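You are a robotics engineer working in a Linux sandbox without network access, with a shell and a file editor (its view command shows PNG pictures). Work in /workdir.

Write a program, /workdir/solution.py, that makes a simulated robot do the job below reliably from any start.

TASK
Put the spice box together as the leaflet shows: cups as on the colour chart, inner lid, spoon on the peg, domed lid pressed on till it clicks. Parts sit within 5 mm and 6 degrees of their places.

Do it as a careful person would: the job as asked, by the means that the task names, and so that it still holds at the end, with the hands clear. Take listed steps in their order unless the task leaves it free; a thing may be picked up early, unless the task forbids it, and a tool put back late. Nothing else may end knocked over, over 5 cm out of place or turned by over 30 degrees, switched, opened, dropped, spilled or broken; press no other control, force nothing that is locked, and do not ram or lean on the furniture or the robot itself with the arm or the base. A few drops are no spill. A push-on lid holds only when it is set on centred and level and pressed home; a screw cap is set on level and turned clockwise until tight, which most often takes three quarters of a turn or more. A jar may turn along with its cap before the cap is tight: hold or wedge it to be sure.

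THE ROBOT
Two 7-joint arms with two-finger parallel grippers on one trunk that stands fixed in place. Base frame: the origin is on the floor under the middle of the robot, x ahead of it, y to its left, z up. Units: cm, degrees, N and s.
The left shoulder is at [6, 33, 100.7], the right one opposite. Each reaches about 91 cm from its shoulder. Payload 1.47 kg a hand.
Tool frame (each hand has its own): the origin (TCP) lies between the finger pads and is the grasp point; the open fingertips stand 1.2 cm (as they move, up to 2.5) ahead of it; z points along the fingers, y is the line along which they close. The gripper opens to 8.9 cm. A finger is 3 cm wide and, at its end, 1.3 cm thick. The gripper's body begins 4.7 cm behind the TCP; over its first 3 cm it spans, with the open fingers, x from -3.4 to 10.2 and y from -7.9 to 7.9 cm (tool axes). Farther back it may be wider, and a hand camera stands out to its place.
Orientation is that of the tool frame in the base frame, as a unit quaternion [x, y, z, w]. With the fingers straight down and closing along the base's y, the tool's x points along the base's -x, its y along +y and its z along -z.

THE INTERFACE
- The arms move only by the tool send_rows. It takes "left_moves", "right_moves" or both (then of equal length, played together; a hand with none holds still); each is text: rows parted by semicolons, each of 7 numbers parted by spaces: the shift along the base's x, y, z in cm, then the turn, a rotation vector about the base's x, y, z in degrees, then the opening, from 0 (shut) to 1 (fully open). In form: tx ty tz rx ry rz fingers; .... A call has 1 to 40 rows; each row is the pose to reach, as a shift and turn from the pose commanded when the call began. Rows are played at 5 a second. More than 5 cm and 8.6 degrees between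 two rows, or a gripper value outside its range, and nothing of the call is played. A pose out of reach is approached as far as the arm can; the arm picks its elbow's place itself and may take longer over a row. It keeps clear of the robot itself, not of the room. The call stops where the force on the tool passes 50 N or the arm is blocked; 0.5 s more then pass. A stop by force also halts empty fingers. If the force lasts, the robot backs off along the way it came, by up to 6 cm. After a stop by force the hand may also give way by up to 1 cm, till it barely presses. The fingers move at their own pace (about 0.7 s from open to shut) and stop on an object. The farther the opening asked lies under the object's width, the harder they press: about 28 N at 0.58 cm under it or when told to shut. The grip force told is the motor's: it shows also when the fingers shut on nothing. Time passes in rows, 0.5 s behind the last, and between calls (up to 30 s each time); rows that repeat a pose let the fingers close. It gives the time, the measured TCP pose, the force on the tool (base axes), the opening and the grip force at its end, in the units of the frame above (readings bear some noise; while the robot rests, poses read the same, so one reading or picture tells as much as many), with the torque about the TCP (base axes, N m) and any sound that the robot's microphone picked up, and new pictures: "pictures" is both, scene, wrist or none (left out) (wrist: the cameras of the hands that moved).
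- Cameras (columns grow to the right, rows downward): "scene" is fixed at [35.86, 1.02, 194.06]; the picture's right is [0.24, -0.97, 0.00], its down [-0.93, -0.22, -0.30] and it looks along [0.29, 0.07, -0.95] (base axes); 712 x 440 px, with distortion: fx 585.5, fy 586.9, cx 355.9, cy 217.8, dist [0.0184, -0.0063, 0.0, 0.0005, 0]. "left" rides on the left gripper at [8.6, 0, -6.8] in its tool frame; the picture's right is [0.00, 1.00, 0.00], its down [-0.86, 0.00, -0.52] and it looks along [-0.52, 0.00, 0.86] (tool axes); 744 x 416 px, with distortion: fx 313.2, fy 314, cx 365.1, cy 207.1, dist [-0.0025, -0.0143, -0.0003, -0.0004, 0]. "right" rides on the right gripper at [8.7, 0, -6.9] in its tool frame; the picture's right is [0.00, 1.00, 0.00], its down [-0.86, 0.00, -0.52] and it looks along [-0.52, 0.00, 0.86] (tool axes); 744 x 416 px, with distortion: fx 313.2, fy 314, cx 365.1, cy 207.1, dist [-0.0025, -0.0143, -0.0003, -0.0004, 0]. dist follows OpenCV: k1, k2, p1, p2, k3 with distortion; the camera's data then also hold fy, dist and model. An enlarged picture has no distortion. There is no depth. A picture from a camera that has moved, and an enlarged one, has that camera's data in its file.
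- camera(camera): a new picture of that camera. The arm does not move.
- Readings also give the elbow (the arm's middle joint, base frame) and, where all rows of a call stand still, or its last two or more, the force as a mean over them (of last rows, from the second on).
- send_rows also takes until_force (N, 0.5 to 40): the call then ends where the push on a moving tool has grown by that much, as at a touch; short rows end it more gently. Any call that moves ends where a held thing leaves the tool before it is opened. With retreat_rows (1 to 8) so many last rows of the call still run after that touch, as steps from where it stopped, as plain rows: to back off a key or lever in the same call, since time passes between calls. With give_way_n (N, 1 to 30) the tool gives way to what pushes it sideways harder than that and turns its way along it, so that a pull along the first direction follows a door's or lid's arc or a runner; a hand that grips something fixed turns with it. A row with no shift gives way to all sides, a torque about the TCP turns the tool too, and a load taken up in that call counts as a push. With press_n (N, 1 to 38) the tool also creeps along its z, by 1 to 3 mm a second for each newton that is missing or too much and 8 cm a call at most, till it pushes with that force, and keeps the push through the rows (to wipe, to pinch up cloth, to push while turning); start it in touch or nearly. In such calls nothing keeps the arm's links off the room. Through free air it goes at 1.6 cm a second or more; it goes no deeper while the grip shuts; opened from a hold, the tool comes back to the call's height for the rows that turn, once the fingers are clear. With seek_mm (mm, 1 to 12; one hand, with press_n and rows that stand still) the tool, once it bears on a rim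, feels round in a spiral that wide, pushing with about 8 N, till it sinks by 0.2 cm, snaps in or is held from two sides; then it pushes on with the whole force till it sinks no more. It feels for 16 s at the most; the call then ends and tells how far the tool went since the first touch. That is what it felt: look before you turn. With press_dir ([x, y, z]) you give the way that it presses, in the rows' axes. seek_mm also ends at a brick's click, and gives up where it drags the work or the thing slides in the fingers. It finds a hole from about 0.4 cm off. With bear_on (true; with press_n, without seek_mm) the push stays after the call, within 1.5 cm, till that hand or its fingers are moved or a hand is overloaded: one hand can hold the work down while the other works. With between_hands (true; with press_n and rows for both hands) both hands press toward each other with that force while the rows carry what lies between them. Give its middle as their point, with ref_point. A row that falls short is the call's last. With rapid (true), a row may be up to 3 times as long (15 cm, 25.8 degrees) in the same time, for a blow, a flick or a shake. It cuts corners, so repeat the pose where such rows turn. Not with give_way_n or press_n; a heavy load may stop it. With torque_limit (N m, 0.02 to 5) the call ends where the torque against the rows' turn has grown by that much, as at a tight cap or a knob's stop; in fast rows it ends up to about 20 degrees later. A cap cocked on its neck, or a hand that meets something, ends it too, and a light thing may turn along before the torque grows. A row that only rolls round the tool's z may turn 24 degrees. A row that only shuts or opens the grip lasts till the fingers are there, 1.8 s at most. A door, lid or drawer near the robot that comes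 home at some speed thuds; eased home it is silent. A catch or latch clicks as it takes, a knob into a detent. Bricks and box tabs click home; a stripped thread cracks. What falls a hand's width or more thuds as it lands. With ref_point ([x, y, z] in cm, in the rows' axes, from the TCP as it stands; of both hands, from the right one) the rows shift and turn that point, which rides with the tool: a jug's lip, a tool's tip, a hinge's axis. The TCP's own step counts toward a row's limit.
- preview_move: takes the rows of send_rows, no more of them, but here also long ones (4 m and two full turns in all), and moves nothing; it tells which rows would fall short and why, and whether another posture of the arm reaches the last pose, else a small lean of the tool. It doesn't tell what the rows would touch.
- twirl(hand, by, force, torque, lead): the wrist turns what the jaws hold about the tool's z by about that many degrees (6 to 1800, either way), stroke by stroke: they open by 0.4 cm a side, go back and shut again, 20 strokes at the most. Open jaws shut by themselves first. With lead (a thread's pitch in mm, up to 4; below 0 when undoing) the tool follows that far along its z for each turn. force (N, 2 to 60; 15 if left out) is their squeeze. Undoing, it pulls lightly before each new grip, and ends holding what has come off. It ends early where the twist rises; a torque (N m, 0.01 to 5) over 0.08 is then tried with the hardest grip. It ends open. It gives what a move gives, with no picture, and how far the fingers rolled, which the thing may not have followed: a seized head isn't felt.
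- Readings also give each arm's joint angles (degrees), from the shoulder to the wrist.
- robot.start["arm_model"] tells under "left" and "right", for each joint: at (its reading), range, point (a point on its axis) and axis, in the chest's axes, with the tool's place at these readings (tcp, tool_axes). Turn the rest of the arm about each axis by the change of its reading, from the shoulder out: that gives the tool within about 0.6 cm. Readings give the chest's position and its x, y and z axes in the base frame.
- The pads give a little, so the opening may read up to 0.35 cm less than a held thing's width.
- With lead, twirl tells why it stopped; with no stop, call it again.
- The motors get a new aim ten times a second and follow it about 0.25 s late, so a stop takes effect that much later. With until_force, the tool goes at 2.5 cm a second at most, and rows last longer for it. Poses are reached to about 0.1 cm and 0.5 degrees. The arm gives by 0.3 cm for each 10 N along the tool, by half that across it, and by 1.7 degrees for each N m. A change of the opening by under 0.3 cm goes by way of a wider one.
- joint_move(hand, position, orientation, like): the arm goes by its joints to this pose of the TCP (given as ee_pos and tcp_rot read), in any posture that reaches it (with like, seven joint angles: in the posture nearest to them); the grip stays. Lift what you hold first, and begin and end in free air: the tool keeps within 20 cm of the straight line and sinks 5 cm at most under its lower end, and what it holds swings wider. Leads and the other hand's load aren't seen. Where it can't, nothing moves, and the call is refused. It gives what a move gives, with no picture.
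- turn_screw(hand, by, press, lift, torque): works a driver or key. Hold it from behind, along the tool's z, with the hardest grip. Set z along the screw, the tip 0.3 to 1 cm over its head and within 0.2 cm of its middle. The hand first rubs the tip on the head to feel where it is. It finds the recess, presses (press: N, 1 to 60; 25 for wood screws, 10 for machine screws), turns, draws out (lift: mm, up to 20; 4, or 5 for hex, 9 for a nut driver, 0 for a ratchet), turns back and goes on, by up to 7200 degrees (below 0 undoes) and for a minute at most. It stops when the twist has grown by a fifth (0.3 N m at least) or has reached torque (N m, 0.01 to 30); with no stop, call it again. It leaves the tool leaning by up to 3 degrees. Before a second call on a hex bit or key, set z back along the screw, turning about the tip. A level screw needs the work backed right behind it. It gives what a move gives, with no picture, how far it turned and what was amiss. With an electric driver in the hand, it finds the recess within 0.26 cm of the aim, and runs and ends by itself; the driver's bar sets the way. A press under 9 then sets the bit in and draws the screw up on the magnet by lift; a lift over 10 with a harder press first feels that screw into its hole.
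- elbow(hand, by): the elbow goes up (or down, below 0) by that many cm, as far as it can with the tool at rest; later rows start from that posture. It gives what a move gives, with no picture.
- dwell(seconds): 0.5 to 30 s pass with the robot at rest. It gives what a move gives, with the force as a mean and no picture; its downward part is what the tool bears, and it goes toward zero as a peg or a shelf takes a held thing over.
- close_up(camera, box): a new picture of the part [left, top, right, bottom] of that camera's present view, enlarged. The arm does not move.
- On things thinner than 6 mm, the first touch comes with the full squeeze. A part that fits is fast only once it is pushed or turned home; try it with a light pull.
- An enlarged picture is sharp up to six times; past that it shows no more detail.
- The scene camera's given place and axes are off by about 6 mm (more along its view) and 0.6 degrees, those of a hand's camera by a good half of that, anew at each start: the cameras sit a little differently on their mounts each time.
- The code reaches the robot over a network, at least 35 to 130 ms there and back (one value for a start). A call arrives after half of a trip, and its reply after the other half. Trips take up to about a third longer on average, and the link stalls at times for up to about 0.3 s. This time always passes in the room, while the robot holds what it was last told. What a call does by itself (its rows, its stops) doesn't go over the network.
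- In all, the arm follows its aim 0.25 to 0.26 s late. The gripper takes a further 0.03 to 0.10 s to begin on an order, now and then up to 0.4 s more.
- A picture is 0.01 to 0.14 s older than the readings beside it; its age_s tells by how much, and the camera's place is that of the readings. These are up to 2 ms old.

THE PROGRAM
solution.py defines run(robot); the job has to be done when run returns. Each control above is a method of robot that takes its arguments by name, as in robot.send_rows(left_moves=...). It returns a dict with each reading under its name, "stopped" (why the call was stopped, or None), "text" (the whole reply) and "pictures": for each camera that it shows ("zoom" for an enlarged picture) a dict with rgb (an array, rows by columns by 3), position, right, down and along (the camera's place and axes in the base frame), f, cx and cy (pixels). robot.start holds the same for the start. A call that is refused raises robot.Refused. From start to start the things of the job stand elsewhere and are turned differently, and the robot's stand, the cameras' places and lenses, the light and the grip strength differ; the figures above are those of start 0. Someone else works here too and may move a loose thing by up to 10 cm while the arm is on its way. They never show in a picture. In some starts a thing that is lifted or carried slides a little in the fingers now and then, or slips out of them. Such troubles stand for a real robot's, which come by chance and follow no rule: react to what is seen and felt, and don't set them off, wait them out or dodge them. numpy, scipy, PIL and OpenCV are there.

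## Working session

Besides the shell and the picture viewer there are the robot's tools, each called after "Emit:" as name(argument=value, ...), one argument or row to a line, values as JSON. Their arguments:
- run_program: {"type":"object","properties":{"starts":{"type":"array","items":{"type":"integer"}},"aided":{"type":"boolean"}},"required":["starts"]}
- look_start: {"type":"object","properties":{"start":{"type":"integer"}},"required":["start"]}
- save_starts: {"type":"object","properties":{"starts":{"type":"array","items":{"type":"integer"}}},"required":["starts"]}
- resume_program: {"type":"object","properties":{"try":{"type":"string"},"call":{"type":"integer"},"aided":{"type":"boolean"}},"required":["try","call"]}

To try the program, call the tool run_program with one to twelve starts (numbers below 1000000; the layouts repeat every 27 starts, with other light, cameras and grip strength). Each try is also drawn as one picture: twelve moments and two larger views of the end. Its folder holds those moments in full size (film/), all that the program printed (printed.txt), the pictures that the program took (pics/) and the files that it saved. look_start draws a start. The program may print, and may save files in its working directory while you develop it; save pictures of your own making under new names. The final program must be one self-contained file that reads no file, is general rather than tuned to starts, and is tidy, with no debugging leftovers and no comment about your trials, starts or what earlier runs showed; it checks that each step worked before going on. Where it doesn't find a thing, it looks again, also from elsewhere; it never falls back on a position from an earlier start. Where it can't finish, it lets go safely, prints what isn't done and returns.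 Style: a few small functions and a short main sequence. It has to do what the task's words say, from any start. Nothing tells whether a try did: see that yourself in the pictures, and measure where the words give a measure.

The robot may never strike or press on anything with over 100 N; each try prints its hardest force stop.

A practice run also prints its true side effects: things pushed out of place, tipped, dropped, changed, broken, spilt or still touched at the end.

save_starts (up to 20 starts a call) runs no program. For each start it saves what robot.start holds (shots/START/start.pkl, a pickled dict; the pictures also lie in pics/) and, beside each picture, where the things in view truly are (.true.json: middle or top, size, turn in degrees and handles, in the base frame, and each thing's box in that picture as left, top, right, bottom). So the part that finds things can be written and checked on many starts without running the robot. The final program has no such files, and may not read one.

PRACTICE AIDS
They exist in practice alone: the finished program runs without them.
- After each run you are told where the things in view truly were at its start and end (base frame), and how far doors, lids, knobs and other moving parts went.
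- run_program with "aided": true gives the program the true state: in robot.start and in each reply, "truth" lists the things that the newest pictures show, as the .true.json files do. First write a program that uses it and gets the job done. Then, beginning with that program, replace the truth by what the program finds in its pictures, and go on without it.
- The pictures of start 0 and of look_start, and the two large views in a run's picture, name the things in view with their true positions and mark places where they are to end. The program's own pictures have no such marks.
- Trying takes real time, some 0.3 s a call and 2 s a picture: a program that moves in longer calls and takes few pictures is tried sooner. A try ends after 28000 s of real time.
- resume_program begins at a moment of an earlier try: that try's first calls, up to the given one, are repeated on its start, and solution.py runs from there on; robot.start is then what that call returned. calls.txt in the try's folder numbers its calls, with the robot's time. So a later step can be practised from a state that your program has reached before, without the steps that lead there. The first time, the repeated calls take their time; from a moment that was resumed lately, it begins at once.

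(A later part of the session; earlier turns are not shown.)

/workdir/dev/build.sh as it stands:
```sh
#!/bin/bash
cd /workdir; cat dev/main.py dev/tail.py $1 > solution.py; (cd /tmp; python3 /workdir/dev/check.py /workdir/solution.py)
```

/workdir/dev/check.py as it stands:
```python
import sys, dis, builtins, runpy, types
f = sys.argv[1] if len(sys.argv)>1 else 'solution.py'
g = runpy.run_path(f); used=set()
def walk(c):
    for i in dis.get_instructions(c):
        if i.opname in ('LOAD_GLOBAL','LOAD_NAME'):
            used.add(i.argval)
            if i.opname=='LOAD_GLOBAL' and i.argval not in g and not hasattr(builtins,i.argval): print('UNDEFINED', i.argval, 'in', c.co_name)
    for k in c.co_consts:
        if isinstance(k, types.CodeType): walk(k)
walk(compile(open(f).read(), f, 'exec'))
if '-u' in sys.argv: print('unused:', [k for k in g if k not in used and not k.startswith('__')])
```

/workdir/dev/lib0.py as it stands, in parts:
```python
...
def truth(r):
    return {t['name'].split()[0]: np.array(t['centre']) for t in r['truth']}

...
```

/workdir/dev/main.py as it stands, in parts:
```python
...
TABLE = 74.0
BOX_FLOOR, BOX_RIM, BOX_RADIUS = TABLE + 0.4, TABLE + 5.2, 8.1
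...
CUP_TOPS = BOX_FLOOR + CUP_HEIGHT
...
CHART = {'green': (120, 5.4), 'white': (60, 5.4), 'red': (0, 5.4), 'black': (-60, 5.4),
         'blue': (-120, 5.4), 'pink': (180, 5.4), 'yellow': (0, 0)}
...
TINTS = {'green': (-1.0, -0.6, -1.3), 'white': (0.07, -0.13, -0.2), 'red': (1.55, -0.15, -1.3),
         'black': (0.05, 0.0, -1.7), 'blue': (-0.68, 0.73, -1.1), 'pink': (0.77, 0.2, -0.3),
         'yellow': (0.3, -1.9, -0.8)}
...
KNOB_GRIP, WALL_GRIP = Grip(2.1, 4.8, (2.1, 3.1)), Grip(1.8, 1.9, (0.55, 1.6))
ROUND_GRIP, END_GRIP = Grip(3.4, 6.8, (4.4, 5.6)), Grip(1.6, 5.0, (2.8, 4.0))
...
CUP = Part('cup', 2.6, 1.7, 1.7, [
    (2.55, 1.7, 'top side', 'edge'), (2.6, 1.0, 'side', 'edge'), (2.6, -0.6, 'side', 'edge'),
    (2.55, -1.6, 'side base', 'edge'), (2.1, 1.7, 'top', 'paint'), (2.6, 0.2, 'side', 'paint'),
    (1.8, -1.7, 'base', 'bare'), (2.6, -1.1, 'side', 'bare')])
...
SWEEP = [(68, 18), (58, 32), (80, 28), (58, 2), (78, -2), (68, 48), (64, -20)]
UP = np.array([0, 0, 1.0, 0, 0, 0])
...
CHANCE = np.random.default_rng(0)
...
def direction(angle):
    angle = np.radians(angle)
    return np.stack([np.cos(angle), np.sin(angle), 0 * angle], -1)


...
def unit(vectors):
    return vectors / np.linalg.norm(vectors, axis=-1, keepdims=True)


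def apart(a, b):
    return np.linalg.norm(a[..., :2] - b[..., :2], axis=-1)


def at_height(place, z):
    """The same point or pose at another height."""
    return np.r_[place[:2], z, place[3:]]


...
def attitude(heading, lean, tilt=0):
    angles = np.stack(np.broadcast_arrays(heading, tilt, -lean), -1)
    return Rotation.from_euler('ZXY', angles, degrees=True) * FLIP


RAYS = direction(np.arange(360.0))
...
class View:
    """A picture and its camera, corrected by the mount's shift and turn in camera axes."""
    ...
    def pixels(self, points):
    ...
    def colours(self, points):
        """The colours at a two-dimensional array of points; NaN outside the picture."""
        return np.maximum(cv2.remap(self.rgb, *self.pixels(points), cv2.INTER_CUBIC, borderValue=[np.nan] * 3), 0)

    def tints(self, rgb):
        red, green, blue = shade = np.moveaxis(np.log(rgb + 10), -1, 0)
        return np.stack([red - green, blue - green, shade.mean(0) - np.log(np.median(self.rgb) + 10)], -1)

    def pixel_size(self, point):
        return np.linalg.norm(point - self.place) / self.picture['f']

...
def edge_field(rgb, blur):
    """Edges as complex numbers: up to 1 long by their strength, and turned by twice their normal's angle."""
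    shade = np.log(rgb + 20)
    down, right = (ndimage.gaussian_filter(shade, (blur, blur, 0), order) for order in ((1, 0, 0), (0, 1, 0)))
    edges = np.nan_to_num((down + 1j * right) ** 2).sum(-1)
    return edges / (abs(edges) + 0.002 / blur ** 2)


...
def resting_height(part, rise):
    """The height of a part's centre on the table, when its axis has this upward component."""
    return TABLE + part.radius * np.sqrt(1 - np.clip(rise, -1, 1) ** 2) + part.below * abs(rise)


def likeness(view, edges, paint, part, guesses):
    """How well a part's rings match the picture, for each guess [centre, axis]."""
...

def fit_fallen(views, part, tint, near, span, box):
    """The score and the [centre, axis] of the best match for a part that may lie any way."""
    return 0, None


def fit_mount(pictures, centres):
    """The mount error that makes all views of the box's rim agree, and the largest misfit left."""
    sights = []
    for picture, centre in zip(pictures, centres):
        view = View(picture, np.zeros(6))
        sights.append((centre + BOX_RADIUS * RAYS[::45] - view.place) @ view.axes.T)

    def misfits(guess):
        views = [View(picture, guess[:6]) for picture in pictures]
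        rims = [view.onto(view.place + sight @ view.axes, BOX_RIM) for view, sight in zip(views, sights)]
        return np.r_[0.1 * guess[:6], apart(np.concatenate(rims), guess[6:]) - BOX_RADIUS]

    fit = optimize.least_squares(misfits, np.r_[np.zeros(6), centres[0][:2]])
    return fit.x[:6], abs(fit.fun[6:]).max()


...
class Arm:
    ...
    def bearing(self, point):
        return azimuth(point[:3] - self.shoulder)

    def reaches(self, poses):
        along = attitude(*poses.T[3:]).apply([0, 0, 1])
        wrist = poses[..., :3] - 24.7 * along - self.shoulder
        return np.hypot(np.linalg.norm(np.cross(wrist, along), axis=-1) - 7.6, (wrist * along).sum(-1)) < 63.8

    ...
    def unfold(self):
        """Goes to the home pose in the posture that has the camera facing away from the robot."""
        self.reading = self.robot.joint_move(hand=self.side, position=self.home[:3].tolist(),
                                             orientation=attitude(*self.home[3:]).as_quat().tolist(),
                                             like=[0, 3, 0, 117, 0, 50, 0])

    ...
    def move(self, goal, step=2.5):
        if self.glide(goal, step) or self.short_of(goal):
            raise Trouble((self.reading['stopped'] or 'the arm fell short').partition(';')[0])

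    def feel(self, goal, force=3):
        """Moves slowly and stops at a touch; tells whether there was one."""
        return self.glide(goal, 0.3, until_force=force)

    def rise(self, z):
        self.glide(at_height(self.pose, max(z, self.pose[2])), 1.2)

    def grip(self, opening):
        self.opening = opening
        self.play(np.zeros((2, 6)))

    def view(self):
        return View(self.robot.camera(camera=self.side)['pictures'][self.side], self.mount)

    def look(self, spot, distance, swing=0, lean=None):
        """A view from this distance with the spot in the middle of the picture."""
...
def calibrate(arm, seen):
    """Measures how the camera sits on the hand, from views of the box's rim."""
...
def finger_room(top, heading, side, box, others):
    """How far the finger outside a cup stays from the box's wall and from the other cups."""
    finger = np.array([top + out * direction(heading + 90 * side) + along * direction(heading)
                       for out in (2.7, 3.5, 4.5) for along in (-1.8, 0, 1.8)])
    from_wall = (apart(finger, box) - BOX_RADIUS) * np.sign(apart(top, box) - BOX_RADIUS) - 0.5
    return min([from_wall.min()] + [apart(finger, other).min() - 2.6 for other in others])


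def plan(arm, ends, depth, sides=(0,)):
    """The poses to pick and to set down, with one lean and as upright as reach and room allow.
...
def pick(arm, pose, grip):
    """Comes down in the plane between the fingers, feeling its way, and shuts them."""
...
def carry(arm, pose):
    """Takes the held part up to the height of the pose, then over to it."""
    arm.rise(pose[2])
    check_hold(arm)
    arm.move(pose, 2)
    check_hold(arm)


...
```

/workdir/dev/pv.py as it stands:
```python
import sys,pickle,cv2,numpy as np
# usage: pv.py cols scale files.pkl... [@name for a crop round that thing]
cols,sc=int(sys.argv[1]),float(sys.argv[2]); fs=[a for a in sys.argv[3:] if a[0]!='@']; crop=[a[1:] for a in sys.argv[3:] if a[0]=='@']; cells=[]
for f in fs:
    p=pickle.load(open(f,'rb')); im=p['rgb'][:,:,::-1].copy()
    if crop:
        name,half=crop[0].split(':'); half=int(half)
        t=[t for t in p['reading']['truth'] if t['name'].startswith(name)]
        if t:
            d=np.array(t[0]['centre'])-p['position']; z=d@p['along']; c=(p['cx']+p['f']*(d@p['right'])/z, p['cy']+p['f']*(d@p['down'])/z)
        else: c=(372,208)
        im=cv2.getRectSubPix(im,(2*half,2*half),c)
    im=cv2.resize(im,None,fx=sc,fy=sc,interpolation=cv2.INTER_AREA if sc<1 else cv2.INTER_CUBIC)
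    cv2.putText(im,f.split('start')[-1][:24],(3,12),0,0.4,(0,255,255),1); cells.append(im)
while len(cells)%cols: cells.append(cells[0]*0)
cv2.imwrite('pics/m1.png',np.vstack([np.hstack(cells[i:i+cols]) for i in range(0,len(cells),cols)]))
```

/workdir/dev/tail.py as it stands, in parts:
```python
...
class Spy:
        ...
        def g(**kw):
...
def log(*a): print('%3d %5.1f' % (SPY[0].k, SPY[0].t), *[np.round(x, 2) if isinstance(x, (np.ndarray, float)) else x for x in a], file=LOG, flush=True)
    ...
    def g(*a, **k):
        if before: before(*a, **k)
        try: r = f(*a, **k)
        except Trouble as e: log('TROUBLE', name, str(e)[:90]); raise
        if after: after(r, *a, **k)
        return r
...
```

View /workdir/pics/m.png

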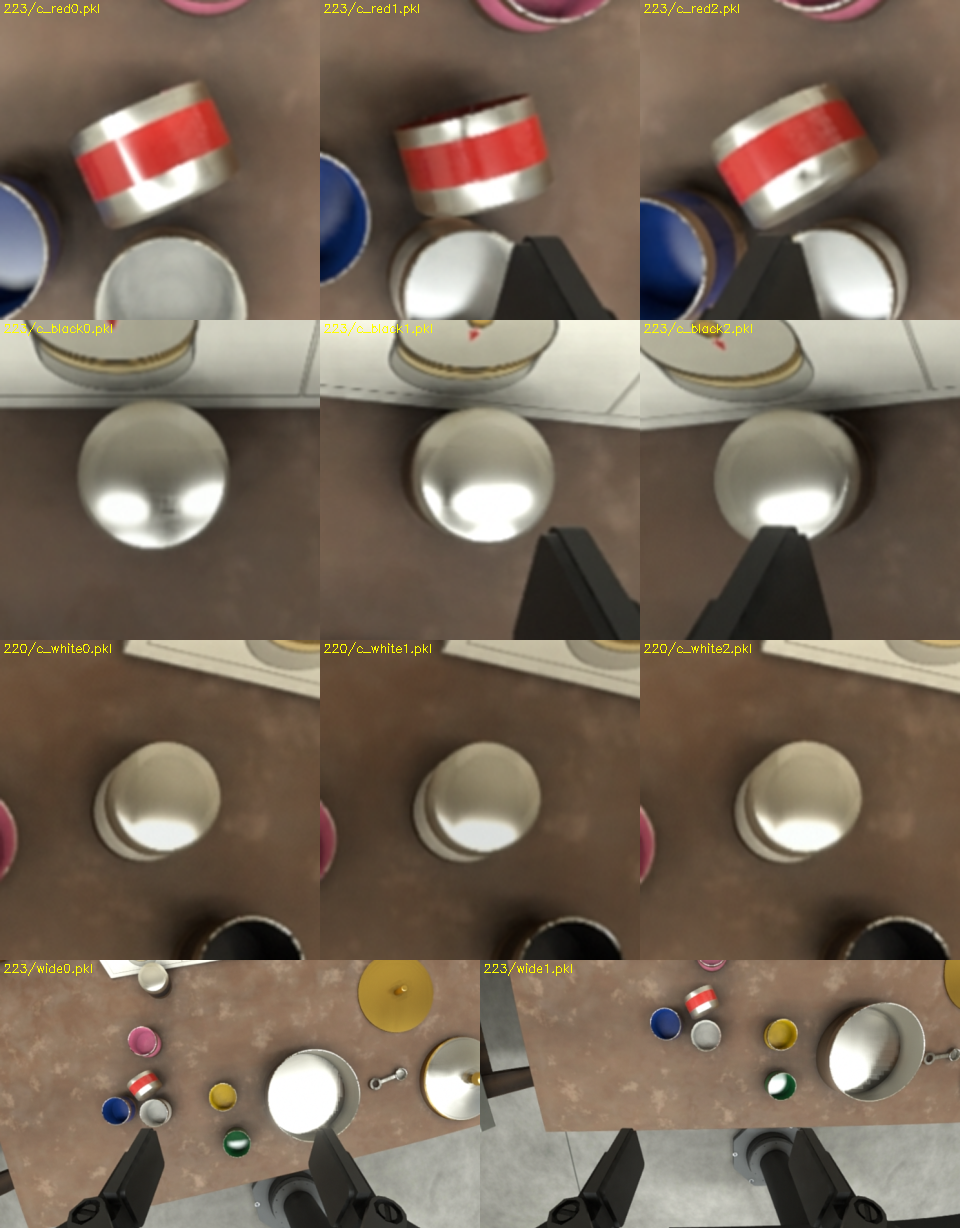

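```bash
cd /workdir && python3 - <<'E'
s=open('dev/main.py').read()
a=s.index('def fit_fallen'); b=s.index('def fit_mount')
s=s[:a]+'''def fit_fallen(views, part, tint, near, span, box, cups):
    """The score and the [centre, axis] of the best match for a part that may lie any way."""
    paints = [np.exp(-(((view.tints(view.rgb) - tint) / [0.45, 0.45, 1]) ** 2).sum(-1)) for view in views]
    count = int(4000 + 50 * span ** 2)
    guesses = np.c_[near[:3] + CHANCE.uniform(-1, 1, (count, 3)) * [span, span, 6], CHANCE.normal(size=(count, 3))]
    guesses[::2, 5] = CHANCE.choice([-30, 0, 0, 0, 30], len(guesses[::2]))
    for spread in np.geomspace(0.8, 0.04, 12):
        guesses[:, 3:] = unit(guesses[:, 3:])
        lowest = resting_height(part, guesses[:, 5])
        room = np.where(apart(guesses, box) < BOX_RADIUS + part.radius, BOX_RIM - TABLE, 0)
        guesses[:, 2] = np.clip(guesses[:, 2], lowest, lowest + room)
        for cup in cups:
            guesses = guesses[np.linalg.norm(guesses[:, :3] - cup + [0, 0, CUP.above], axis=1) > 3]
        scores = np.mean([likeness(view, edge_field(view.rgb, 0.8 + 0.5 * spread / view.pixel_size(near[:3])),
                                   paint, part, guesses) for view, paint in zip(views, paints)], 0)
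        best = guesses[np.argsort(-scores)[:int(20 + 300 * spread)]]
        noise = CHANCE.normal(0, spread, (12 * len(best), 6)) / np.repeat([1, part.radius], 3)
        guesses = np.r_[best, best.repeat(12, 0) + noise]
    return scores.max(), best[0]


'''+s[b:]
open('dev/main.py','w').write(s)
E
cat > dev/f1.py <<'E'
import sys,pickle,glob,time,numpy as np
sys.path.insert(0,'dev'); from main import *
np.set_printoptions(suppress=True,precision=2,linewidth=200)
def load(f):
    p=pickle.load(open(f,'rb')); return View(p,p['mount']),{t['name'].split()[0]:t for t in p['reading']['truth']}
for run,col in (('023_start223','red'),('023_start223','black'),('023_start220','white')):
    vs=[load('runs/%s/c_%s%d.pkl'%(run,col,i)) for i in range(3)]
    ws=[load('runs/%s/wide%d.pkl'%(run,i)) for i in range(4)]
    T={}
    for _,t in ws+vs: T.update(t)
    box=np.array(T['round']['centre']); t=T[col]; c=np.array(t['centre'])
    cups=[np.array(T[k]['centre'])+[0,0,1.7] for k in CHART if k in T and T[k]['tilt']<5]
    print(run,col,c,t['tilt'],t['yaw'],{k:v for k,v in t.items() if k not in('centre','tilt','yaw','name')})
    for rep in range(2):
        t0=time.time(); s,g=fit_fallen([v for v,_ in vs],CUP,TINTS[col],c+[1,-1,0],4,box,cups); print('  close %.2f'%s,g[:3]-c,g[3:],'%.1fs'%(time.time()-t0))
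    for (v,tt),(x,y) in zip(ws,SWEEP[:3]+SWEEP[5:6]):
        t0=time.time(); s,g=fit_fallen([v],CUP,TINTS[col],np.array([x,y,78.]),22,box,cups); print('  wide %.2f'%s,col in tt,g[:3]-c,g[3:],'%.1fs'%(time.time()-t0))
E
python3 dev/f1.py
```

```text
023_start223 red [73.3 34.1 76.6] 90 -66.0 {'size': [5.2, 5.2, 3.4], 'foot_top_z': [73.0, 80.2]}
  close 0.47 [ 0.32  0.38 -0.52] [ 0.15 -0.03  0.99] 9.3s
  close 0.46 [ 0.32  0.35 -0.5 ] [ 0.16 -0.02  0.99] 9.1s
  wide 0.66 True [-26.18 -34.44   0.34] [ 0.29 -0.92  0.25] 5.4s
  wide 0.70 True [-30.41  21.04   0.22] [0.54 0.83 0.14] 4.9s
  wide 0.86 True [18.67 -6.3  -0.54] [ 0.14 -0.01 -0.99] 5.0s
  wide 0.73 True [-24.94  31.66   0.36] [0.3  0.91 0.27] 4.8s
023_start223 black [91.9 27.6 75.7] 180 33.0 {'size': [5.2, 5.2, 3.4], 'foot_top_z': [74.0, 77.4]}
  close 0.87 [0.04 0.18 0.04] [-0.01  0.   -1.  ] 9.0s
  close 0.88 [0.12 0.16 0.03] [ 0.01 -0.01 -1.  ] 9.3s
  wide 0.74 True [-41.85 -15.54   1.4 ] [-0.87  0.03  0.5 ] 5.3s
  wide 0.92 True [-43.17  -5.77   1.4 ] [-0.87  0.02  0.49] 4.8s
  wide 0.89 True [0.07 0.18 0.33] [ 0.13 -0.04 -0.99] 4.6s
  wide 0.77 True [-38.44  36.91   1.24] [-0.28 -0.93 -0.25] 4.7s
023_start220 white [85.1 27.2 75.7] 180 6.0 {'size': [5.2, 5.2, 3.4], 'foot_top_z': [74.0, 77.4]}
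  close 1.09 [-0.12  0.29  0.98] [-0.32  0.31  0.9 ] 7.9s
  close 1.09 [-0.2   0.24  0.95] [-0.25  0.35  0.9 ] 7.5s
  wide 1.16 True [-0.34  0.01  0.99] [-0.36 -0.27  0.89] 4.1s
  wide 0.76 True [-40.87 -15.51   1.14] [ 0.51 -0.84  0.16] 4.2s
  wide 0.99 True [-0.27  0.03  0.9 ] [-0.38  0.1   0.92] 4.3s
  wide 1.09 True [-0.45  0.45  1.21] [-0.34  0.49  0.8 ] 4.6s
```

```bash
cd /workdir && cat > dev/dB.py <<'E'

# ---- data: lay cups on their sides, drop some over the box, then take wide and close views
def run(robot):
    robot = SPY[0] = Spy(robot, 500); left, right = Arm(robot, 'left'), Arm(robot, 'right'); seen = {}
    rng = np.random.default_rng(int(1000*sum(robot.start['left_ee_pos'])) % 2**31)
    left.unfold(); right.unfold(); calibrate(left, seen); box = seen['box']; arm = left
    def save(name, v): pickle.dump(dict(v.picture, mount=arm.mount, reading=dict(truth=list(SPY[0].truth.values()))), open(name+'.pkl', 'wb'))
    arm.look(np.array([68, 28, 74.]), 40); T0 = dict(SPY[0].truth)
    order = sorted(CHART, key=lambda c: -apart(np.array(T0[c]['centre']), arm.shoulder)+rng.normal(0, 6))
    spots = [np.array(p, float) for p in ((62, 30, 74), (72, 38, 74), (60, 46, 74))]
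    for i, colour in enumerate(order):
        try:
            cup = at_height(np.array(T0[colour]['centre']), 77.4)
            others = [np.array(t['centre']) for k, t in T0.items() if k in CHART and k != colour]
            hd = lambda side: [(abs(sw)/20+60*max(0, 0.3-finger_room(cup, arm.bearing(cup)+sw, side, box, others)), arm.bearing(cup)+sw) for sw in range(-40, 41, 10)]
            if i < 4:
                goal = at_height(box, CUP_TOPS)+rng.uniform(2, 8.5)*direction(rng.uniform(0, 360))
                start, end = plan(arm, [(cup, hd), (goal, lambda side: [(0, arm.bearing(goal))])], lambda lean: 1.8, (1, -1)); pick(arm, start, WALL_GRIP)
                carry(arm, end+5.6*UP)
                if i == 1: arm.move(arm.pose+[0, 0, 3, -30, 45-arm.pose[4]/2, 0])
                arm.grip(3); arm.grip(3); arm.rise(90)
            else:
                pose = None
                for lean in (-20, -10, 0, 10, 20, 30):
                    pose = np.r_[cup-[0, 0, 2.3]-attitude(arm.bearing(cup), lean).apply([0, 0, 1.3]), arm.bearing(cup), lean, 0]
                    if arm.reaches(pose) and arm.reaches(pose+8*UP): break
                pick(arm, pose, ROUND_GRIP); arm.rise(86)
                h = rng.uniform(-80, -45); spot = spots[i-4]
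                p = np.r_[spot+[0, 0, 3.0]-attitude(h, 65).apply([0, 0, 1.3]), h, 65, 0]
                log('reach', arm.reaches(p), 'from', lean)
                arm.move(p+9*UP); log('lean', arm.pose-p, arm.reading['left_joint angles']); arm.move(p+1.2*UP, 1); arm.feel(p-1*UP); log('down', arm.pose-p, arm.reading['left_joint angles'])
                arm.grip(8); arm.rise(86); arm.move(np.r_[arm.pose[:2], 92, 0, 20, 0]); log('back', arm.reading['left_joint angles'])
            arm.look(np.array([68, 22, 74.]), 40); T0.update(SPY[0].truth)
        except Trouble as e: log('T', str(e)); arm.grip(7); arm.rise(88); arm.unfold()
    for i, (x, y) in enumerate(SWEEP[:4]+SWEEP[5:6]):
        save('wide%d' % i, arm.look(np.array([x, y, 74.]), 35)); T0.update(SPY[0].truth)
    for colour in CHART:
        t = T0[colour]
        if t['tilt'] > 5 and t['centre'][2] > 74:
            c = np.array(t['centre'])+np.r_[rng.normal(0, 0.8, 2), 0]; b = arm.bearing(c)
            for i, (a, f, lean) in enumerate(((0, -5, 12), (10, 0, 30), (-10, 0, 30), (0, 0, 45))):
                try: save('c_%s%d' % (colour, i), arm.look(c+a*direction(b+90)+(2 if i else 0)*direction(b+180), 20, 0, lean))
                except Trouble as e: log('T', str(e))
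    print(*['%s %d' % (k, T0[k]['tilt']) for k in CHART])
E
dev/build.sh dev/dB.py
```

```text
(no output)
```

Emit:
run_program(
  starts=[240,241,242,243,244,245],
  aided=true,
)

```text
start 240: the program ran to its end; ended at 284 s after 154 calls; force stops 0; side effects: none; picture: runs/026_start240/film.png
truly, at the start (base frame, cm): round spice box middle [66.5, 7.2, 76.6], turned -89.0 degrees; yellow spice cup middle [67.5, 21.5, 75.7], turned -115.0 degrees; red spice cup middle [68.3, 30.3, 75.7], turned -100.0 degrees; white spice cup middle [57.9, 29.1, 75.7], turned -79.0 degrees; green spice cup middle [53.6, 15.0, 75.7], turned -83.0 degrees; pink spice cup middle [78.8, 39.8, 75.7], turned -58.0 degrees; blue spice cup middle [59.3, 40.6, 75.7], turned -117.0 degrees; black spice cup middle [76.9, 23.5, 75.7], turned -63.0 degrees; brass inner lid middle [78.9, -14.4, 75.1], turned -97.0 degrees; spice spoon middle [61.1, -8.3, 74.5], turned -123.0 degrees; domed lid middle [59.7, -26.8, 76.6], turned -91.0 degrees
truly, at the end (base frame, cm): round spice box middle [66.5, 7.2, 76.6], turned -89.0 degrees; yellow spice cup middle [66.1, 1.9, 77.0], turned 161.0 degrees; red spice cup middle [65.3, 24.5, 75.7], turned -126.0 degrees; pink spice cup middle [71.4, 5.1, 76.1], turned -119.0 degrees; blue spice cup middle [70.3, 10.6, 77.0], turned -119.0 degrees; black spice cup middle [62.2, 5.1, 76.9], turned -105.0 degrees; brass inner lid middle [78.9, -14.4, 75.1], turned -97.0 degrees; spice spoon middle [61.1, -8.3, 74.5], turned -123.0 degrees; domed lid middle [59.7, -26.8, 76.6], turned -91.0 degrees; colour chart middle [90.7, -40.9, 82.9], turned -77.0 degrees; leaflet middle [100.7, 4.9, 87.3], turned -91.0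 degrees
green 90 white 90 red 0 black 90 blue 90 pink 0 yellow 90

start 241: the program ran to its end; ended at 294 s after 162 calls; force stops 0; side effects: none; picture: runs/026_start241/film.png
truly, at the start (base frame, cm): round spice box middle [69.3, 6.2, 76.6], turned -99.0 degrees; yellow spice cup middle [69.3, 21.4, 75.7], turned -99.0 degrees; red spice cup middle [68.6, 30.3, 75.7], turned -96.0 degrees; white spice cup middle [59.4, 29.4, 75.7], turned -94.0 degrees; green spice cup middle [57.2, 21.0, 75.7], turned -67.0 degrees; pink spice cup middle [74.1, 41.9, 75.7], turned -60.0 degrees; blue spice cup middle [63.2, 43.1, 75.7], turned -92.0 degrees; black spice cup middle [81.5, 25.1, 75.7], turned -58.0 degrees; brass inner lid middle [79.9, -18.0, 75.1], turned -98.0 degrees; spice spoon middle [56.4, -8.4, 74.5], turned -95.0 degrees; domed lid middle [61.2, -27.3, 76.6], turned -92.0 degrees
truly, at the end (base frame, cm): round spice box middle [69.3, 6.2, 76.6], turned -99.0 degrees; yellow spice cup middle [74.0, 4.6, 77.0], turned 121.0 degrees; red spice cup middle [66.4, 30.6, 75.7], turned -70.0 degrees; green spice cup middle [71.8, 38.4, 76.6], turned -151.0 degrees; pink spice cup middle [67.7, 1.5, 77.0], turned -56.0 degrees; blue spice cup middle [69.8, 8.6, 76.9], turned -28.0 degrees; black spice cup middle [63.5, 5.2, 76.9], turned -79.0 degrees; brass inner lid middle [79.9, -18.0, 75.1], turned -98.0 degrees; spice spoon middle [56.4, -8.4, 74.5], turned -95.0 degrees; domed lid middle [61.2, -27.3, 76.6], turned -92.0 degrees; leaflet middle [101.4, 6.9, 87.3], turned -86.0 degrees; colour chart middle [100.2, -32.1, 82.9], turned -89.0 degrees
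green 90 white 90 red 0 black 90 blue 90 pink 90 yellow 90

start 242: the program ran to its end; ended at 256 s after 132 calls; force stops 0; side effects: none; picture: runs/026_start242/film.png
truly, at the start (base frame, cm): round spice box middle [68.6, 3.4, 76.6], turned -95.0 degrees; yellow spice cup middle [69.4, 19.0, 75.7], turned -77.0 degrees; red spice cup middle [67.6, 28.9, 75.7], turned -100.0 degrees; white spice cup middle [56.1, 30.1, 75.7], turned -99.0 degrees; green spice cup middle [57.1, 19.1, 75.7], turned -59.0 degrees; pink spice cup middle [70.1, 37.2, 75.7], turned -99.0 degrees; blue spice cup middle [54.4, 38.0, 75.7], turned -95.0 degrees; black spice cup middle [78.5, 25.9, 75.7], turned -77.0 degrees; brass inner lid middle [82.0, -18.1, 75.1], turned -111.0 degrees; spice spoon middle [62.9, -11.1, 74.5], turned -105.0 degrees; domed lid middle [60.3, -29.5, 76.6], turned -90.0 degrees
truly, at the end (base frame, cm): round spice box middle [68.6, 3.4, 76.6], turned -95.0 degrees; yellow spice cup middle [63.2, 18.8, 75.7], turned -85.0 degrees; red spice cup middle [73.5, 1.3, 76.1], turned -174.0 degrees; white spice cup middle [66.0, 24.2, 75.7], turned -161.0 degrees; green spice cup middle [60.5, 47.2, 76.6], turned -148.0 degrees; pink spice cup middle [67.6, -0.4, 77.0], turned -155.0 degrees; blue spice cup middle [71.6, 38.5, 76.6], turned -142.0 degrees; black spice cup middle [64.9, 6.6, 76.1], turned -114.0 degrees; brass inner lid middle [82.0, -18.1, 75.1], turned -111.0 degrees; spice spoon middle [62.9, -11.1, 74.5], turned -105.0 degrees; domed lid middle [60.3, -29.5, 76.6], turned -90.0 degrees; leaflet middle [101.5, 17.6, 87.3], turned -75.0 degrees
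green 90 white 0 red 0 black 0 blue 90 pink 90 yellow 0

start 243: the program ran to its end; ended at 288 s after 154 calls; force stops 0; side effects: none; picture: runs/026_start243/film.png
truly, at the start (base frame, cm): round spice box middle [68.6, 4.5, 76.6], turned -103.0 degrees; yellow spice cup middle [67.9, 19.6, 75.7], turned -93.0 degrees; red spice cup middle [67.9, 28.2, 75.7], turned -75.0 degrees; white spice cup middle [56.0, 29.3, 75.7], turned -67.0 degrees; green spice cup middle [54.3, 10.2, 75.7], turned -86.0 degrees; pink spice cup middle [74.0, 41.6, 75.7], turned -73.0 degrees; blue spice cup middle [61.1, 37.3, 75.7], turned -81.0 degrees; black spice cup middle [75.6, 29.5, 75.7], turned -92.0 degrees; brass inner lid middle [80.2, -16.9, 75.1], turned -95.0 degrees; spice spoon middle [63.9, -13.5, 74.5], turned -116.0 degrees; domed lid middle [60.8, -31.8, 76.6], turned -90.0 degrees
truly, at the end (base frame, cm): round spice box middle [68.6, 4.5, 76.6], turned -103.0 degrees; yellow spice cup middle [63.6, 3.6, 77.0], turned 70.0 degrees; red spice cup middle [70.4, 9.2, 76.9], turned -60.0 degrees; white spice cup middle [72.7, 39.2, 76.5], turned -142.0 degrees; green spice cup middle [71.7, 9.5, 81.2], turned -79.0 degrees; pink spice cup middle [73.9, 5.3, 76.1], turned -105.0 degrees; blue spice cup middle [61.0, 46.9, 76.6], turned -167.0 degrees; black spice cup middle [64.0, 29.5, 76.6], turned 100.0 degrees; brass inner lid middle [80.2, -16.9, 75.1], turned -95.0 degrees; spice spoon middle [63.9, -13.5, 74.5], turned -116.0 degrees; domed lid middle [60.8, -31.8, 76.6], turned -90.0 degrees
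green 0 white 90 red 90 black 90 blue 90 pink 0 yellow 90

start 244: the program ran to its end; ended at 296 s after 159 calls; force stops 0; side effects: none; picture: runs/026_start244/film.png
truly, at the start (base frame, cm): round spice box middle [66.7, 5.4, 76.6], turned -80.0 degrees; yellow spice cup middle [68.2, 19.6, 75.7], turned -82.0 degrees; red spice cup middle [69.5, 29.8, 75.7], turned -93.0 degrees; white spice cup middle [59.4, 29.0, 75.7], turned -102.0 degrees; green spice cup middle [56.8, 20.6, 75.7], turned -97.0 degrees; pink spice cup middle [75.8, 39.0, 75.7], turned -106.0 degrees; blue spice cup middle [60.7, 37.8, 75.7], turned -108.0 degrees; black spice cup middle [84.1, 19.1, 75.7], turned -76.0 degrees; brass inner lid middle [83.8, -19.5, 75.1], turned -87.0 degrees; spice spoon middle [52.5, -6.6, 74.5], turned -82.0 degrees; domed lid middle [61.6, -26.2, 76.6], turned -92.0 degrees
truly, at the end (base frame, cm): round spice box middle [66.7, 5.4, 76.6], turned -80.0 degrees; yellow spice cup middle [73.1, 3.6, 81.1], turned -87.0 degrees; red spice cup middle [70.9, 39.0, 76.6], turned -138.0 degrees; pink spice cup middle [63.7, 4.5, 76.9], turned -110.0 degrees; blue spice cup middle [60.3, 5.0, 81.1], turned -139.0 degrees; black spice cup middle [70.0, 3.2, 76.9], turned -123.0 degrees; brass inner lid middle [83.8, -19.5, 75.1], turned -87.0 degrees; spice spoon middle [52.5, -6.6, 74.5], turned -82.0 degrees; domed lid middle [61.6, -26.2, 76.6], turned -92.0 degrees; leaflet middle [101.8, 14.1, 87.3], turned -86.0 degrees; colour chart middle [90.0, -41.6, 82.9], turned -78.0 degrees
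green 180 white 90 red 90 black 90 blue 5 pink 90 yellow 6

start 245: the program ran to its end; ended at 289 s after 150 calls; force stops 0; side effects: none; picture: runs/026_start245/film.png
truly, at the start (base frame, cm): round spice box middle [66.7, 3.9, 76.6], turned -103.0 degrees; yellow spice cup middle [67.1, 20.1, 75.7], turned -112.0 degrees; red spice cup middle [69.6, 29.2, 75.7], turned -94.0 degrees; white spice cup middle [58.3, 28.2, 75.7], turned -92.0 degrees; green spice cup middle [57.1, 19.7, 75.7], turned -89.0 degrees; pink spice cup middle [66.4, 37.8, 75.7], turned -86.0 degrees; blue spice cup middle [55.7, 41.2, 75.7], turned -107.0 degrees; black spice cup middle [76.9, 19.5, 75.7], turned -105.0 degrees; brass inner lid middle [81.4, -19.5, 75.1], turned -70.0 degrees; spice spoon middle [56.1, -12.9, 74.5], turned -80.0 degrees; domed lid middle [60.5, -28.2, 76.6], turned -83.0 degrees
truly, at the end (base frame, cm): round spice box middle [66.7, 3.9, 76.6], turned -103.0 degrees; yellow spice cup middle [71.8, 1.0, 81.1], turned -129.0 degrees; red spice cup middle [69.5, 1.0, 77.0], turned 166.0 degrees; white spice cup middle [62.1, 31.3, 76.6], turned -132.0 degrees; green spice cup middle [72.1, 38.8, 76.6], turned -155.0 degrees; pink spice cup middle [71.1, 6.6, 77.0], turned 153.0 degrees; blue spice cup middle [59.2, 46.2, 76.6], turned -140.0 degrees; black spice cup middle [79.9, 11.7, 75.7], turned -104.0 degrees; brass inner lid middle [81.4, -19.5, 75.1], turned -70.0 degrees; spice spoon middle [56.1, -12.9, 74.5], turned -80.0 degrees; domed lid middle [60.5, -28.2, 76.6], turned -83.0 degrees; leaflet middle [99.9, 14.0, 87.3], turned -87.0 degrees
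green 90 white 90 red 90 black 0 blue 90 pink 90 yellow 5
```

```bash
cd /workdir && grep -h -E "lean|down|back|reach|STOP| T |touch" runs/026_start24[01]/log.txt | cut -c1-150 | head -40; python3 dev/pv.py 3 1.25 runs/026_start24*/wide0.pkl @round:170
```

```text
 70 137.9 reach True from -10
 71 142.6 lean [ 0.08 -0.07  8.93  0.05 -0.09  0.04] [-85.2, 86.1, 79.4, 119.1, -30.1, 34.4, -72.4]
 73 146.4   touch 3 [ 0.1  -0.04  2.8 ] F [-1.4, -0.3, 2.4] [-0.07, 0.08, -0.08]
 73 146.4 down [ 0.1  -0.04  1.8  -0.32  0.06 -0.13] [-83.4, 92.3, 73.0, 115.6, -33.7, 33.2, -77.5]
 76 153.8 back [-49.5, 12.1, 52.8, 122.8, -20.1, 31.0, 16.5]
 81 165.9   touch 3 [ 0.03 -0.   -0.  ] F [0.8, -0.5, 1.1] [-0.01, 0.01, -0.04]
 83 170.3 reach True from -20
 84 175.0 lean [ 0.07  0.14  8.91 -0.33 -0.14  0.14] [-76.9, 87.3, 78.9, 101.7, -30.9, 29.8, -67.9]
 86 179.4   touch 3 [ 0.06 -0.05  0.91] F [-0.3, 0.8, 0.3] [-0.04, 0.02, 0.0]
 86 179.4 down [ 0.06 -0.05 -0.09  0.25  0.05 -0.29] [-74.8, 95.4, 73.2, 98.0, -32.2, 26.9, -75.0]
 89 186.7 back [-36.1, 30.0, 35.9, 97.4, -23.6, 39.2, 8.9]
 94 199.2   touch 3 [-0.05 -0.18 -0.  ] F [-0.2, 0.8, 0.0] [-0.02, 0.01, -0.01]
 96 203.3 reach True from -20
 97 208.7 lean [-0.16  0.07  8.86 -0.01  0.11 -0.06] [-84.5, 75.5, 72.4, 92.2, -6.0, 68.3, -99.9]
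 99 213.1   touch 3 [ 0.06 -0.12  0.76] F [0.1, 0.6, 1.5] [-0.02, -0.07, 0.02]
 99 213.1 down [ 0.06 -0.12 -0.24  0.04  0.05  0.02] [-80.6, 82.5, 65.7, 88.6, -8.8, 65.1, -106.0]
102 221.2 back [-65.1, 12.2, 50.4, 122.4, -6.6, 30.7, -12.3]
 70 138.4 reach True from -10
 71 143.0 lean [-0.02  0.04  8.91  0.15  0.07 -0.01] [-85.1, 68.7, 75.4, 137.4, -1.0, -2.2, -83.2]
 73 146.7   touch 3 [0.47 0.26 3.1 ] F [-0.1, 0.3, 0.9] [0.01, 0.01, 0.01]
 73 146.7 down [0.47 0.26 2.1  0.45 0.95 0.78] [-81.5, 78.7, 67.4, 133.5, -6.4, -5.5, -89.4]
 76 153.4 back [-19.3, 8.1, 21.7, 123.1, -7.4, 29.4, 7.5]
 83 169.5 reach True from -20
 84 174.3 lean [-0.01 -0.02  8.88 -0.1   0.29  0.17] [-68.3, 69.7, 66.5, 94.5, 9.5, 39.1, -97.9]
 86 178.8   touch 3 [ 0.13 -0.19  0.74] F [0.9, -0.9, 0.6] [-0.01, -0.01, 0.02]
 86 178.8 down [ 0.13 -0.19 -0.26 -0.13 -0.15 -0.09] [-64.5, 78.8, 61.5, 90.1, 7.3, 36.8, -103.7]
 89 186.6 back [-13.6, 25.6, 9.2, 98.0, -3.9, 36.7, -3.0]
 96 202.6 reach True from -20
 97 208.0 lean [-0.01  0.02  8.97  0.32 -0.13  0.  ] [-60.7, 49.2, 34.0, 88.1, 34.9, 78.5, -126.0]
 99 212.4   touch 3 [-0.    0.04  0.95] F [-0.4, -0.5, -0.2] [0.0, -0.02, -0.01]
 99 212.4 down [-0.    0.04 -0.05 -0.22  0.21 -0.27] [-57.9, 60.1, 31.2, 84.0, 32.1, 74.7, -130.8]
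102 220.7 back [-35.2, 8.2, 19.6, 122.6, 5.5, 30.4, -20.6]
```

View /workdir/pics/m1.png

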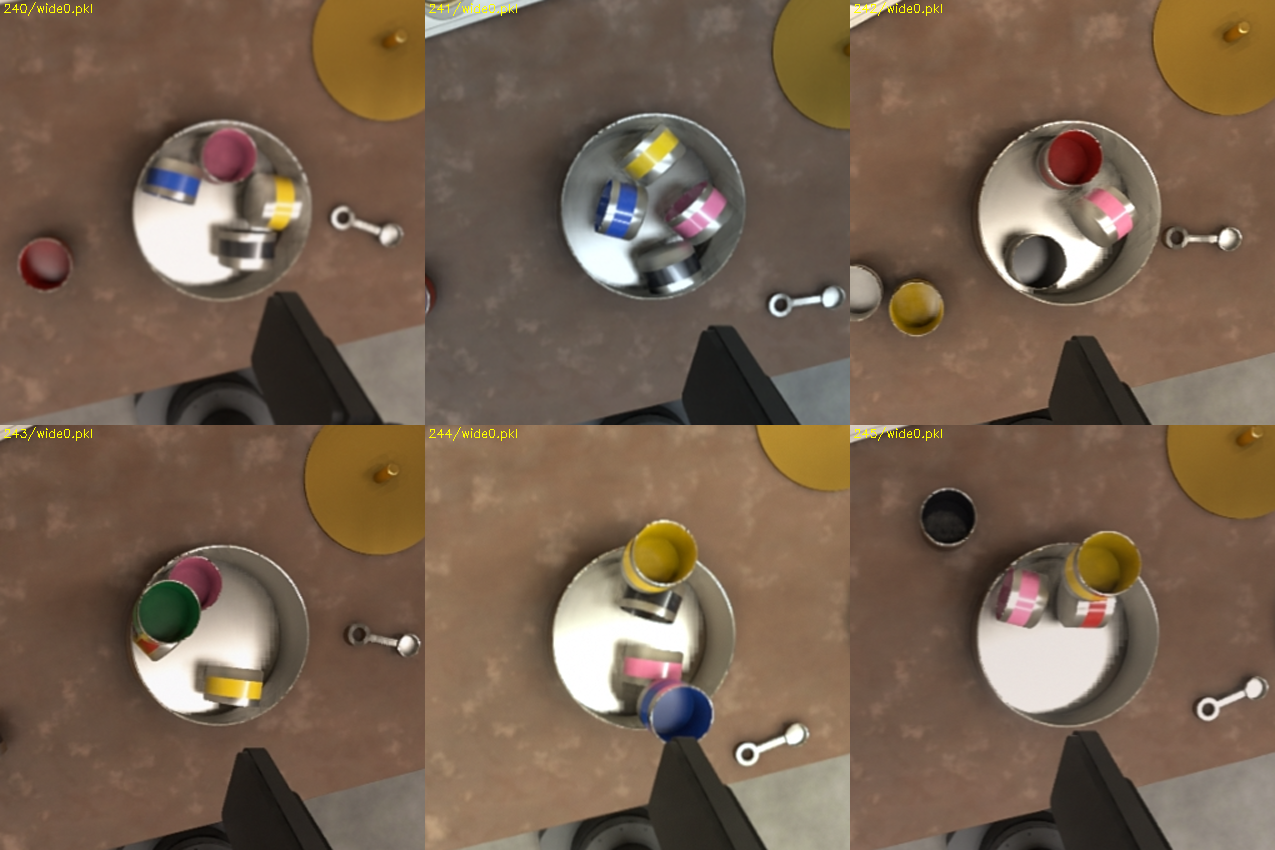

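```bash
cd /workdir && cat > dev/f2.py <<'E'
import sys,pickle,glob,time,numpy as np
sys.path.insert(0,'dev'); from main import *
np.set_printoptions(suppress=True,precision=2,linewidth=200)
def load(f):
    p=pickle.load(open(f,'rb')); return View(p,p['mount']),{t['name'].split()[0]:t for t in p['reading']['truth']}
def samples():
    for f in sorted(glob.glob('runs/026_*/c_*0.pkl'))+['runs/023_start223/c_red0.pkl','runs/023_start223/c_black0.pkl']:
        d,col=f.rsplit('/c_'); col=col[:-5]
        vs=[load(g) for g in sorted(glob.glob(d+'/c_%s?.pkl'%col))]; ws=[load(g) for g in sorted(glob.glob(d+'/wide?.pkl'))]
        T={}
        for _,t in ws+vs: T.update(t)
        yield d[-3:],col,T,[v for v,_ in vs],ws
if __name__=='__main__':
    rows=[];cells=[]
    for run,col,T,vs,ws in samples():
        t=T[col]; c=np.array(t['centre'])
        if t['tilt']==90:
            p=c+[0,0,2.6]+0.3*RAYS[::30]
            print(run,col.ljust(6),*[np.median(v.tints(v.colours(p[None])[0]),0) for v in vs[:3]],'table',np.median(vs[0].tints(vs[0].rgb[:250]).reshape(-1,3),0))
        ims=[]
        for v in vs[:4]:
            x,y=v.pixels(c); ims.append(cv2.getRectSubPix(v.rgb[:,:,::-1].astype(np.uint8),(106,106),(float(x),float(y))))
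        while len(ims)<4: ims.append(ims[0]*0)
        im=np.hstack(ims); cv2.putText(im,run+col,(2,10),0,0.35,(0,255,255),1); cells.append(im)
    while len(cells)%3: cells.append(cells[0]*0)
    cv2.imwrite('pics/m1.png',np.vstack([np.hstack(cells[i:i+3]) for i in range(0,len(cells),3)]))
E
python3 dev/f2.py | sort -k2
```

```text
244 black  [ 0.04 -0.12 -0.57] [ 0.03 -0.06 -0.13] [ 0.06 -0.1  -0.89] table [ 0.21 -0.23 -0.02]
240 black  [ 0.05 -0.02  0.14] [ 0.05 -0.02  0.32] [ 0.08 -0.01 -0.55] table [ 0.25 -0.18  0.  ]
243 black  [ 0.05 -0.02  0.16] [ 0.06 -0.01 -0.31] [ 0.07 -0.   -0.45] table [ 0.25 -0.19 -0.01]
241 black  [-0.09  0.08 -0.11] [-0.08  0.07  0.81] [-0.05  0.1  -0.61] table [ 0.12 -0.09 -0.01]
240 blue   [-0.16  0.43  0.37] [-0.2   0.49  0.29] [-0.5   0.66  0.08] table [ 0.25 -0.19  0.  ]
242 blue   [-0.38  0.59  0.14] [-0.41  0.6   0.06] [-0.34  0.57  0.15] table [ 0.24 -0.21  0.02]
243 blue   [-0.4   0.63  0.06] [-0.42  0.63  0.11] [-0.32  0.59  0.14] table [ 0.25 -0.19 -0.03]
241 blue   [-0.45  0.68  0.05] [-0.19  0.36  0.58] [-0.51  0.71  0.11] table [ 0.12 -0.1  -0.  ]
245 blue   [-0.46  0.65 -0.15] [-0.49  0.64 -0.07] [-0.4   0.61  0.12] table [ 0.23 -0.18 -0.05]
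240 green  [-0.4  -0.31  0.33] [-0.91 -0.56  0.02] [-0.87 -0.55  0.02] table [ 0.25 -0.19  0.02]
245 green  [-0.91 -0.53 -0.06] [-0.89 -0.52  0.03] [-0.88 -0.52 -0.02] table [ 0.23 -0.18 -0.  ]
242 green  [-0.95 -0.59 -0.24] [-0.89 -0.57 -0.1 ] [-0.84 -0.55  0.04] table [ 0.24 -0.21 -0.04]
241 green  [-0.98 -0.44 -0.03] [-0.91 -0.42 -0.01] [-0.7  -0.33  0.15] table [ 0.12 -0.1   0.  ]
244 pink   [0.4  0.06 0.31] [0.29 0.05 0.58] [0.54 0.17 0.38] table [ 0.21 -0.23 -0.03]
245 pink   [0.48 0.16 0.61] [0.34 0.12 0.71] [0.43 0.17 0.6 ] table [ 0.24 -0.18 -0.03]
241 pink   [0.49 0.28 0.49] [0.27 0.19 0.82] [0.48 0.27 0.65] table [ 0.12 -0.1  -0.01]
242 pink   [0.62 0.17 0.45] [0.43 0.11 0.7 ] [0.46 0.15 0.61] table [ 0.24 -0.21 -0.02]
245 red    [ 0.19 -0.3  -0.78] [ 0.33 -0.49  0.28] [ 0.97 -0.14 -0.41] table [ 0.24 -0.18 -0.03]
244 red    [ 0.86 -0.11  0.12] [ 1.22 -0.18 -0.15] [ 1.13 -0.15 -0.08] table [ 0.21 -0.23 -0.  ]
223 red    [ 1.16 -0.11 -0.29] [ 1.02 -0.07 -0.07] [ 1.   -0.08 -0.06] table [ 0.18 -0.18  0.04]
243 red    [-0.03 -0.1   0.09] [-0.35 -0.35 -0.36] [-0.25 -0.33 -0.36] table [ 0.25 -0.19 -0.  ]
245 white  [ 0.03 -0.02  0.84] [ 0.03 -0.02  0.84] [ 0.03 -0.02  0.82] table [ 0.23 -0.18 -0.02]
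240 white  [ 0.04 -0.05  0.86] [ 0.03 -0.03  0.87] [ 0.02 -0.03  0.96] table [ 0.25 -0.19 -0.03]
243 white  [ 0.05 -0.06  1.  ] [ 0.04 -0.06  1.01] [ 0.05 -0.07  0.97] table [ 0.24 -0.19  0.01]
244 white  [-0.01 -0.    0.75] [-0.03 -0.    0.71] [-0.05  0.    0.84] table [ 0.2  -0.23 -0.05]
241 white  [-0.07  0.02  0.92] [-0.07  0.01  0.93] [-0.07  0.    1.01] table [ 0.12 -0.09 -0.03]
241 yellow [ 0.09 -1.15  0.44] [ 0.04 -0.53  0.73] [ 0.08 -1.47  0.37] table [ 0.12 -0.1  -0.01]
243 yellow [ 0.21 -0.98  0.35] [ 0.15 -0.72  0.7 ] [ 0.18 -1.51  0.33] table [ 0.24 -0.19 -0.  ]
240 yellow [ 0.21 -1.17  0.36] [ 0.1  -0.43  0.78] [ 0.12 -1.08  0.48] table [ 0.25 -0.19  0.01]
```

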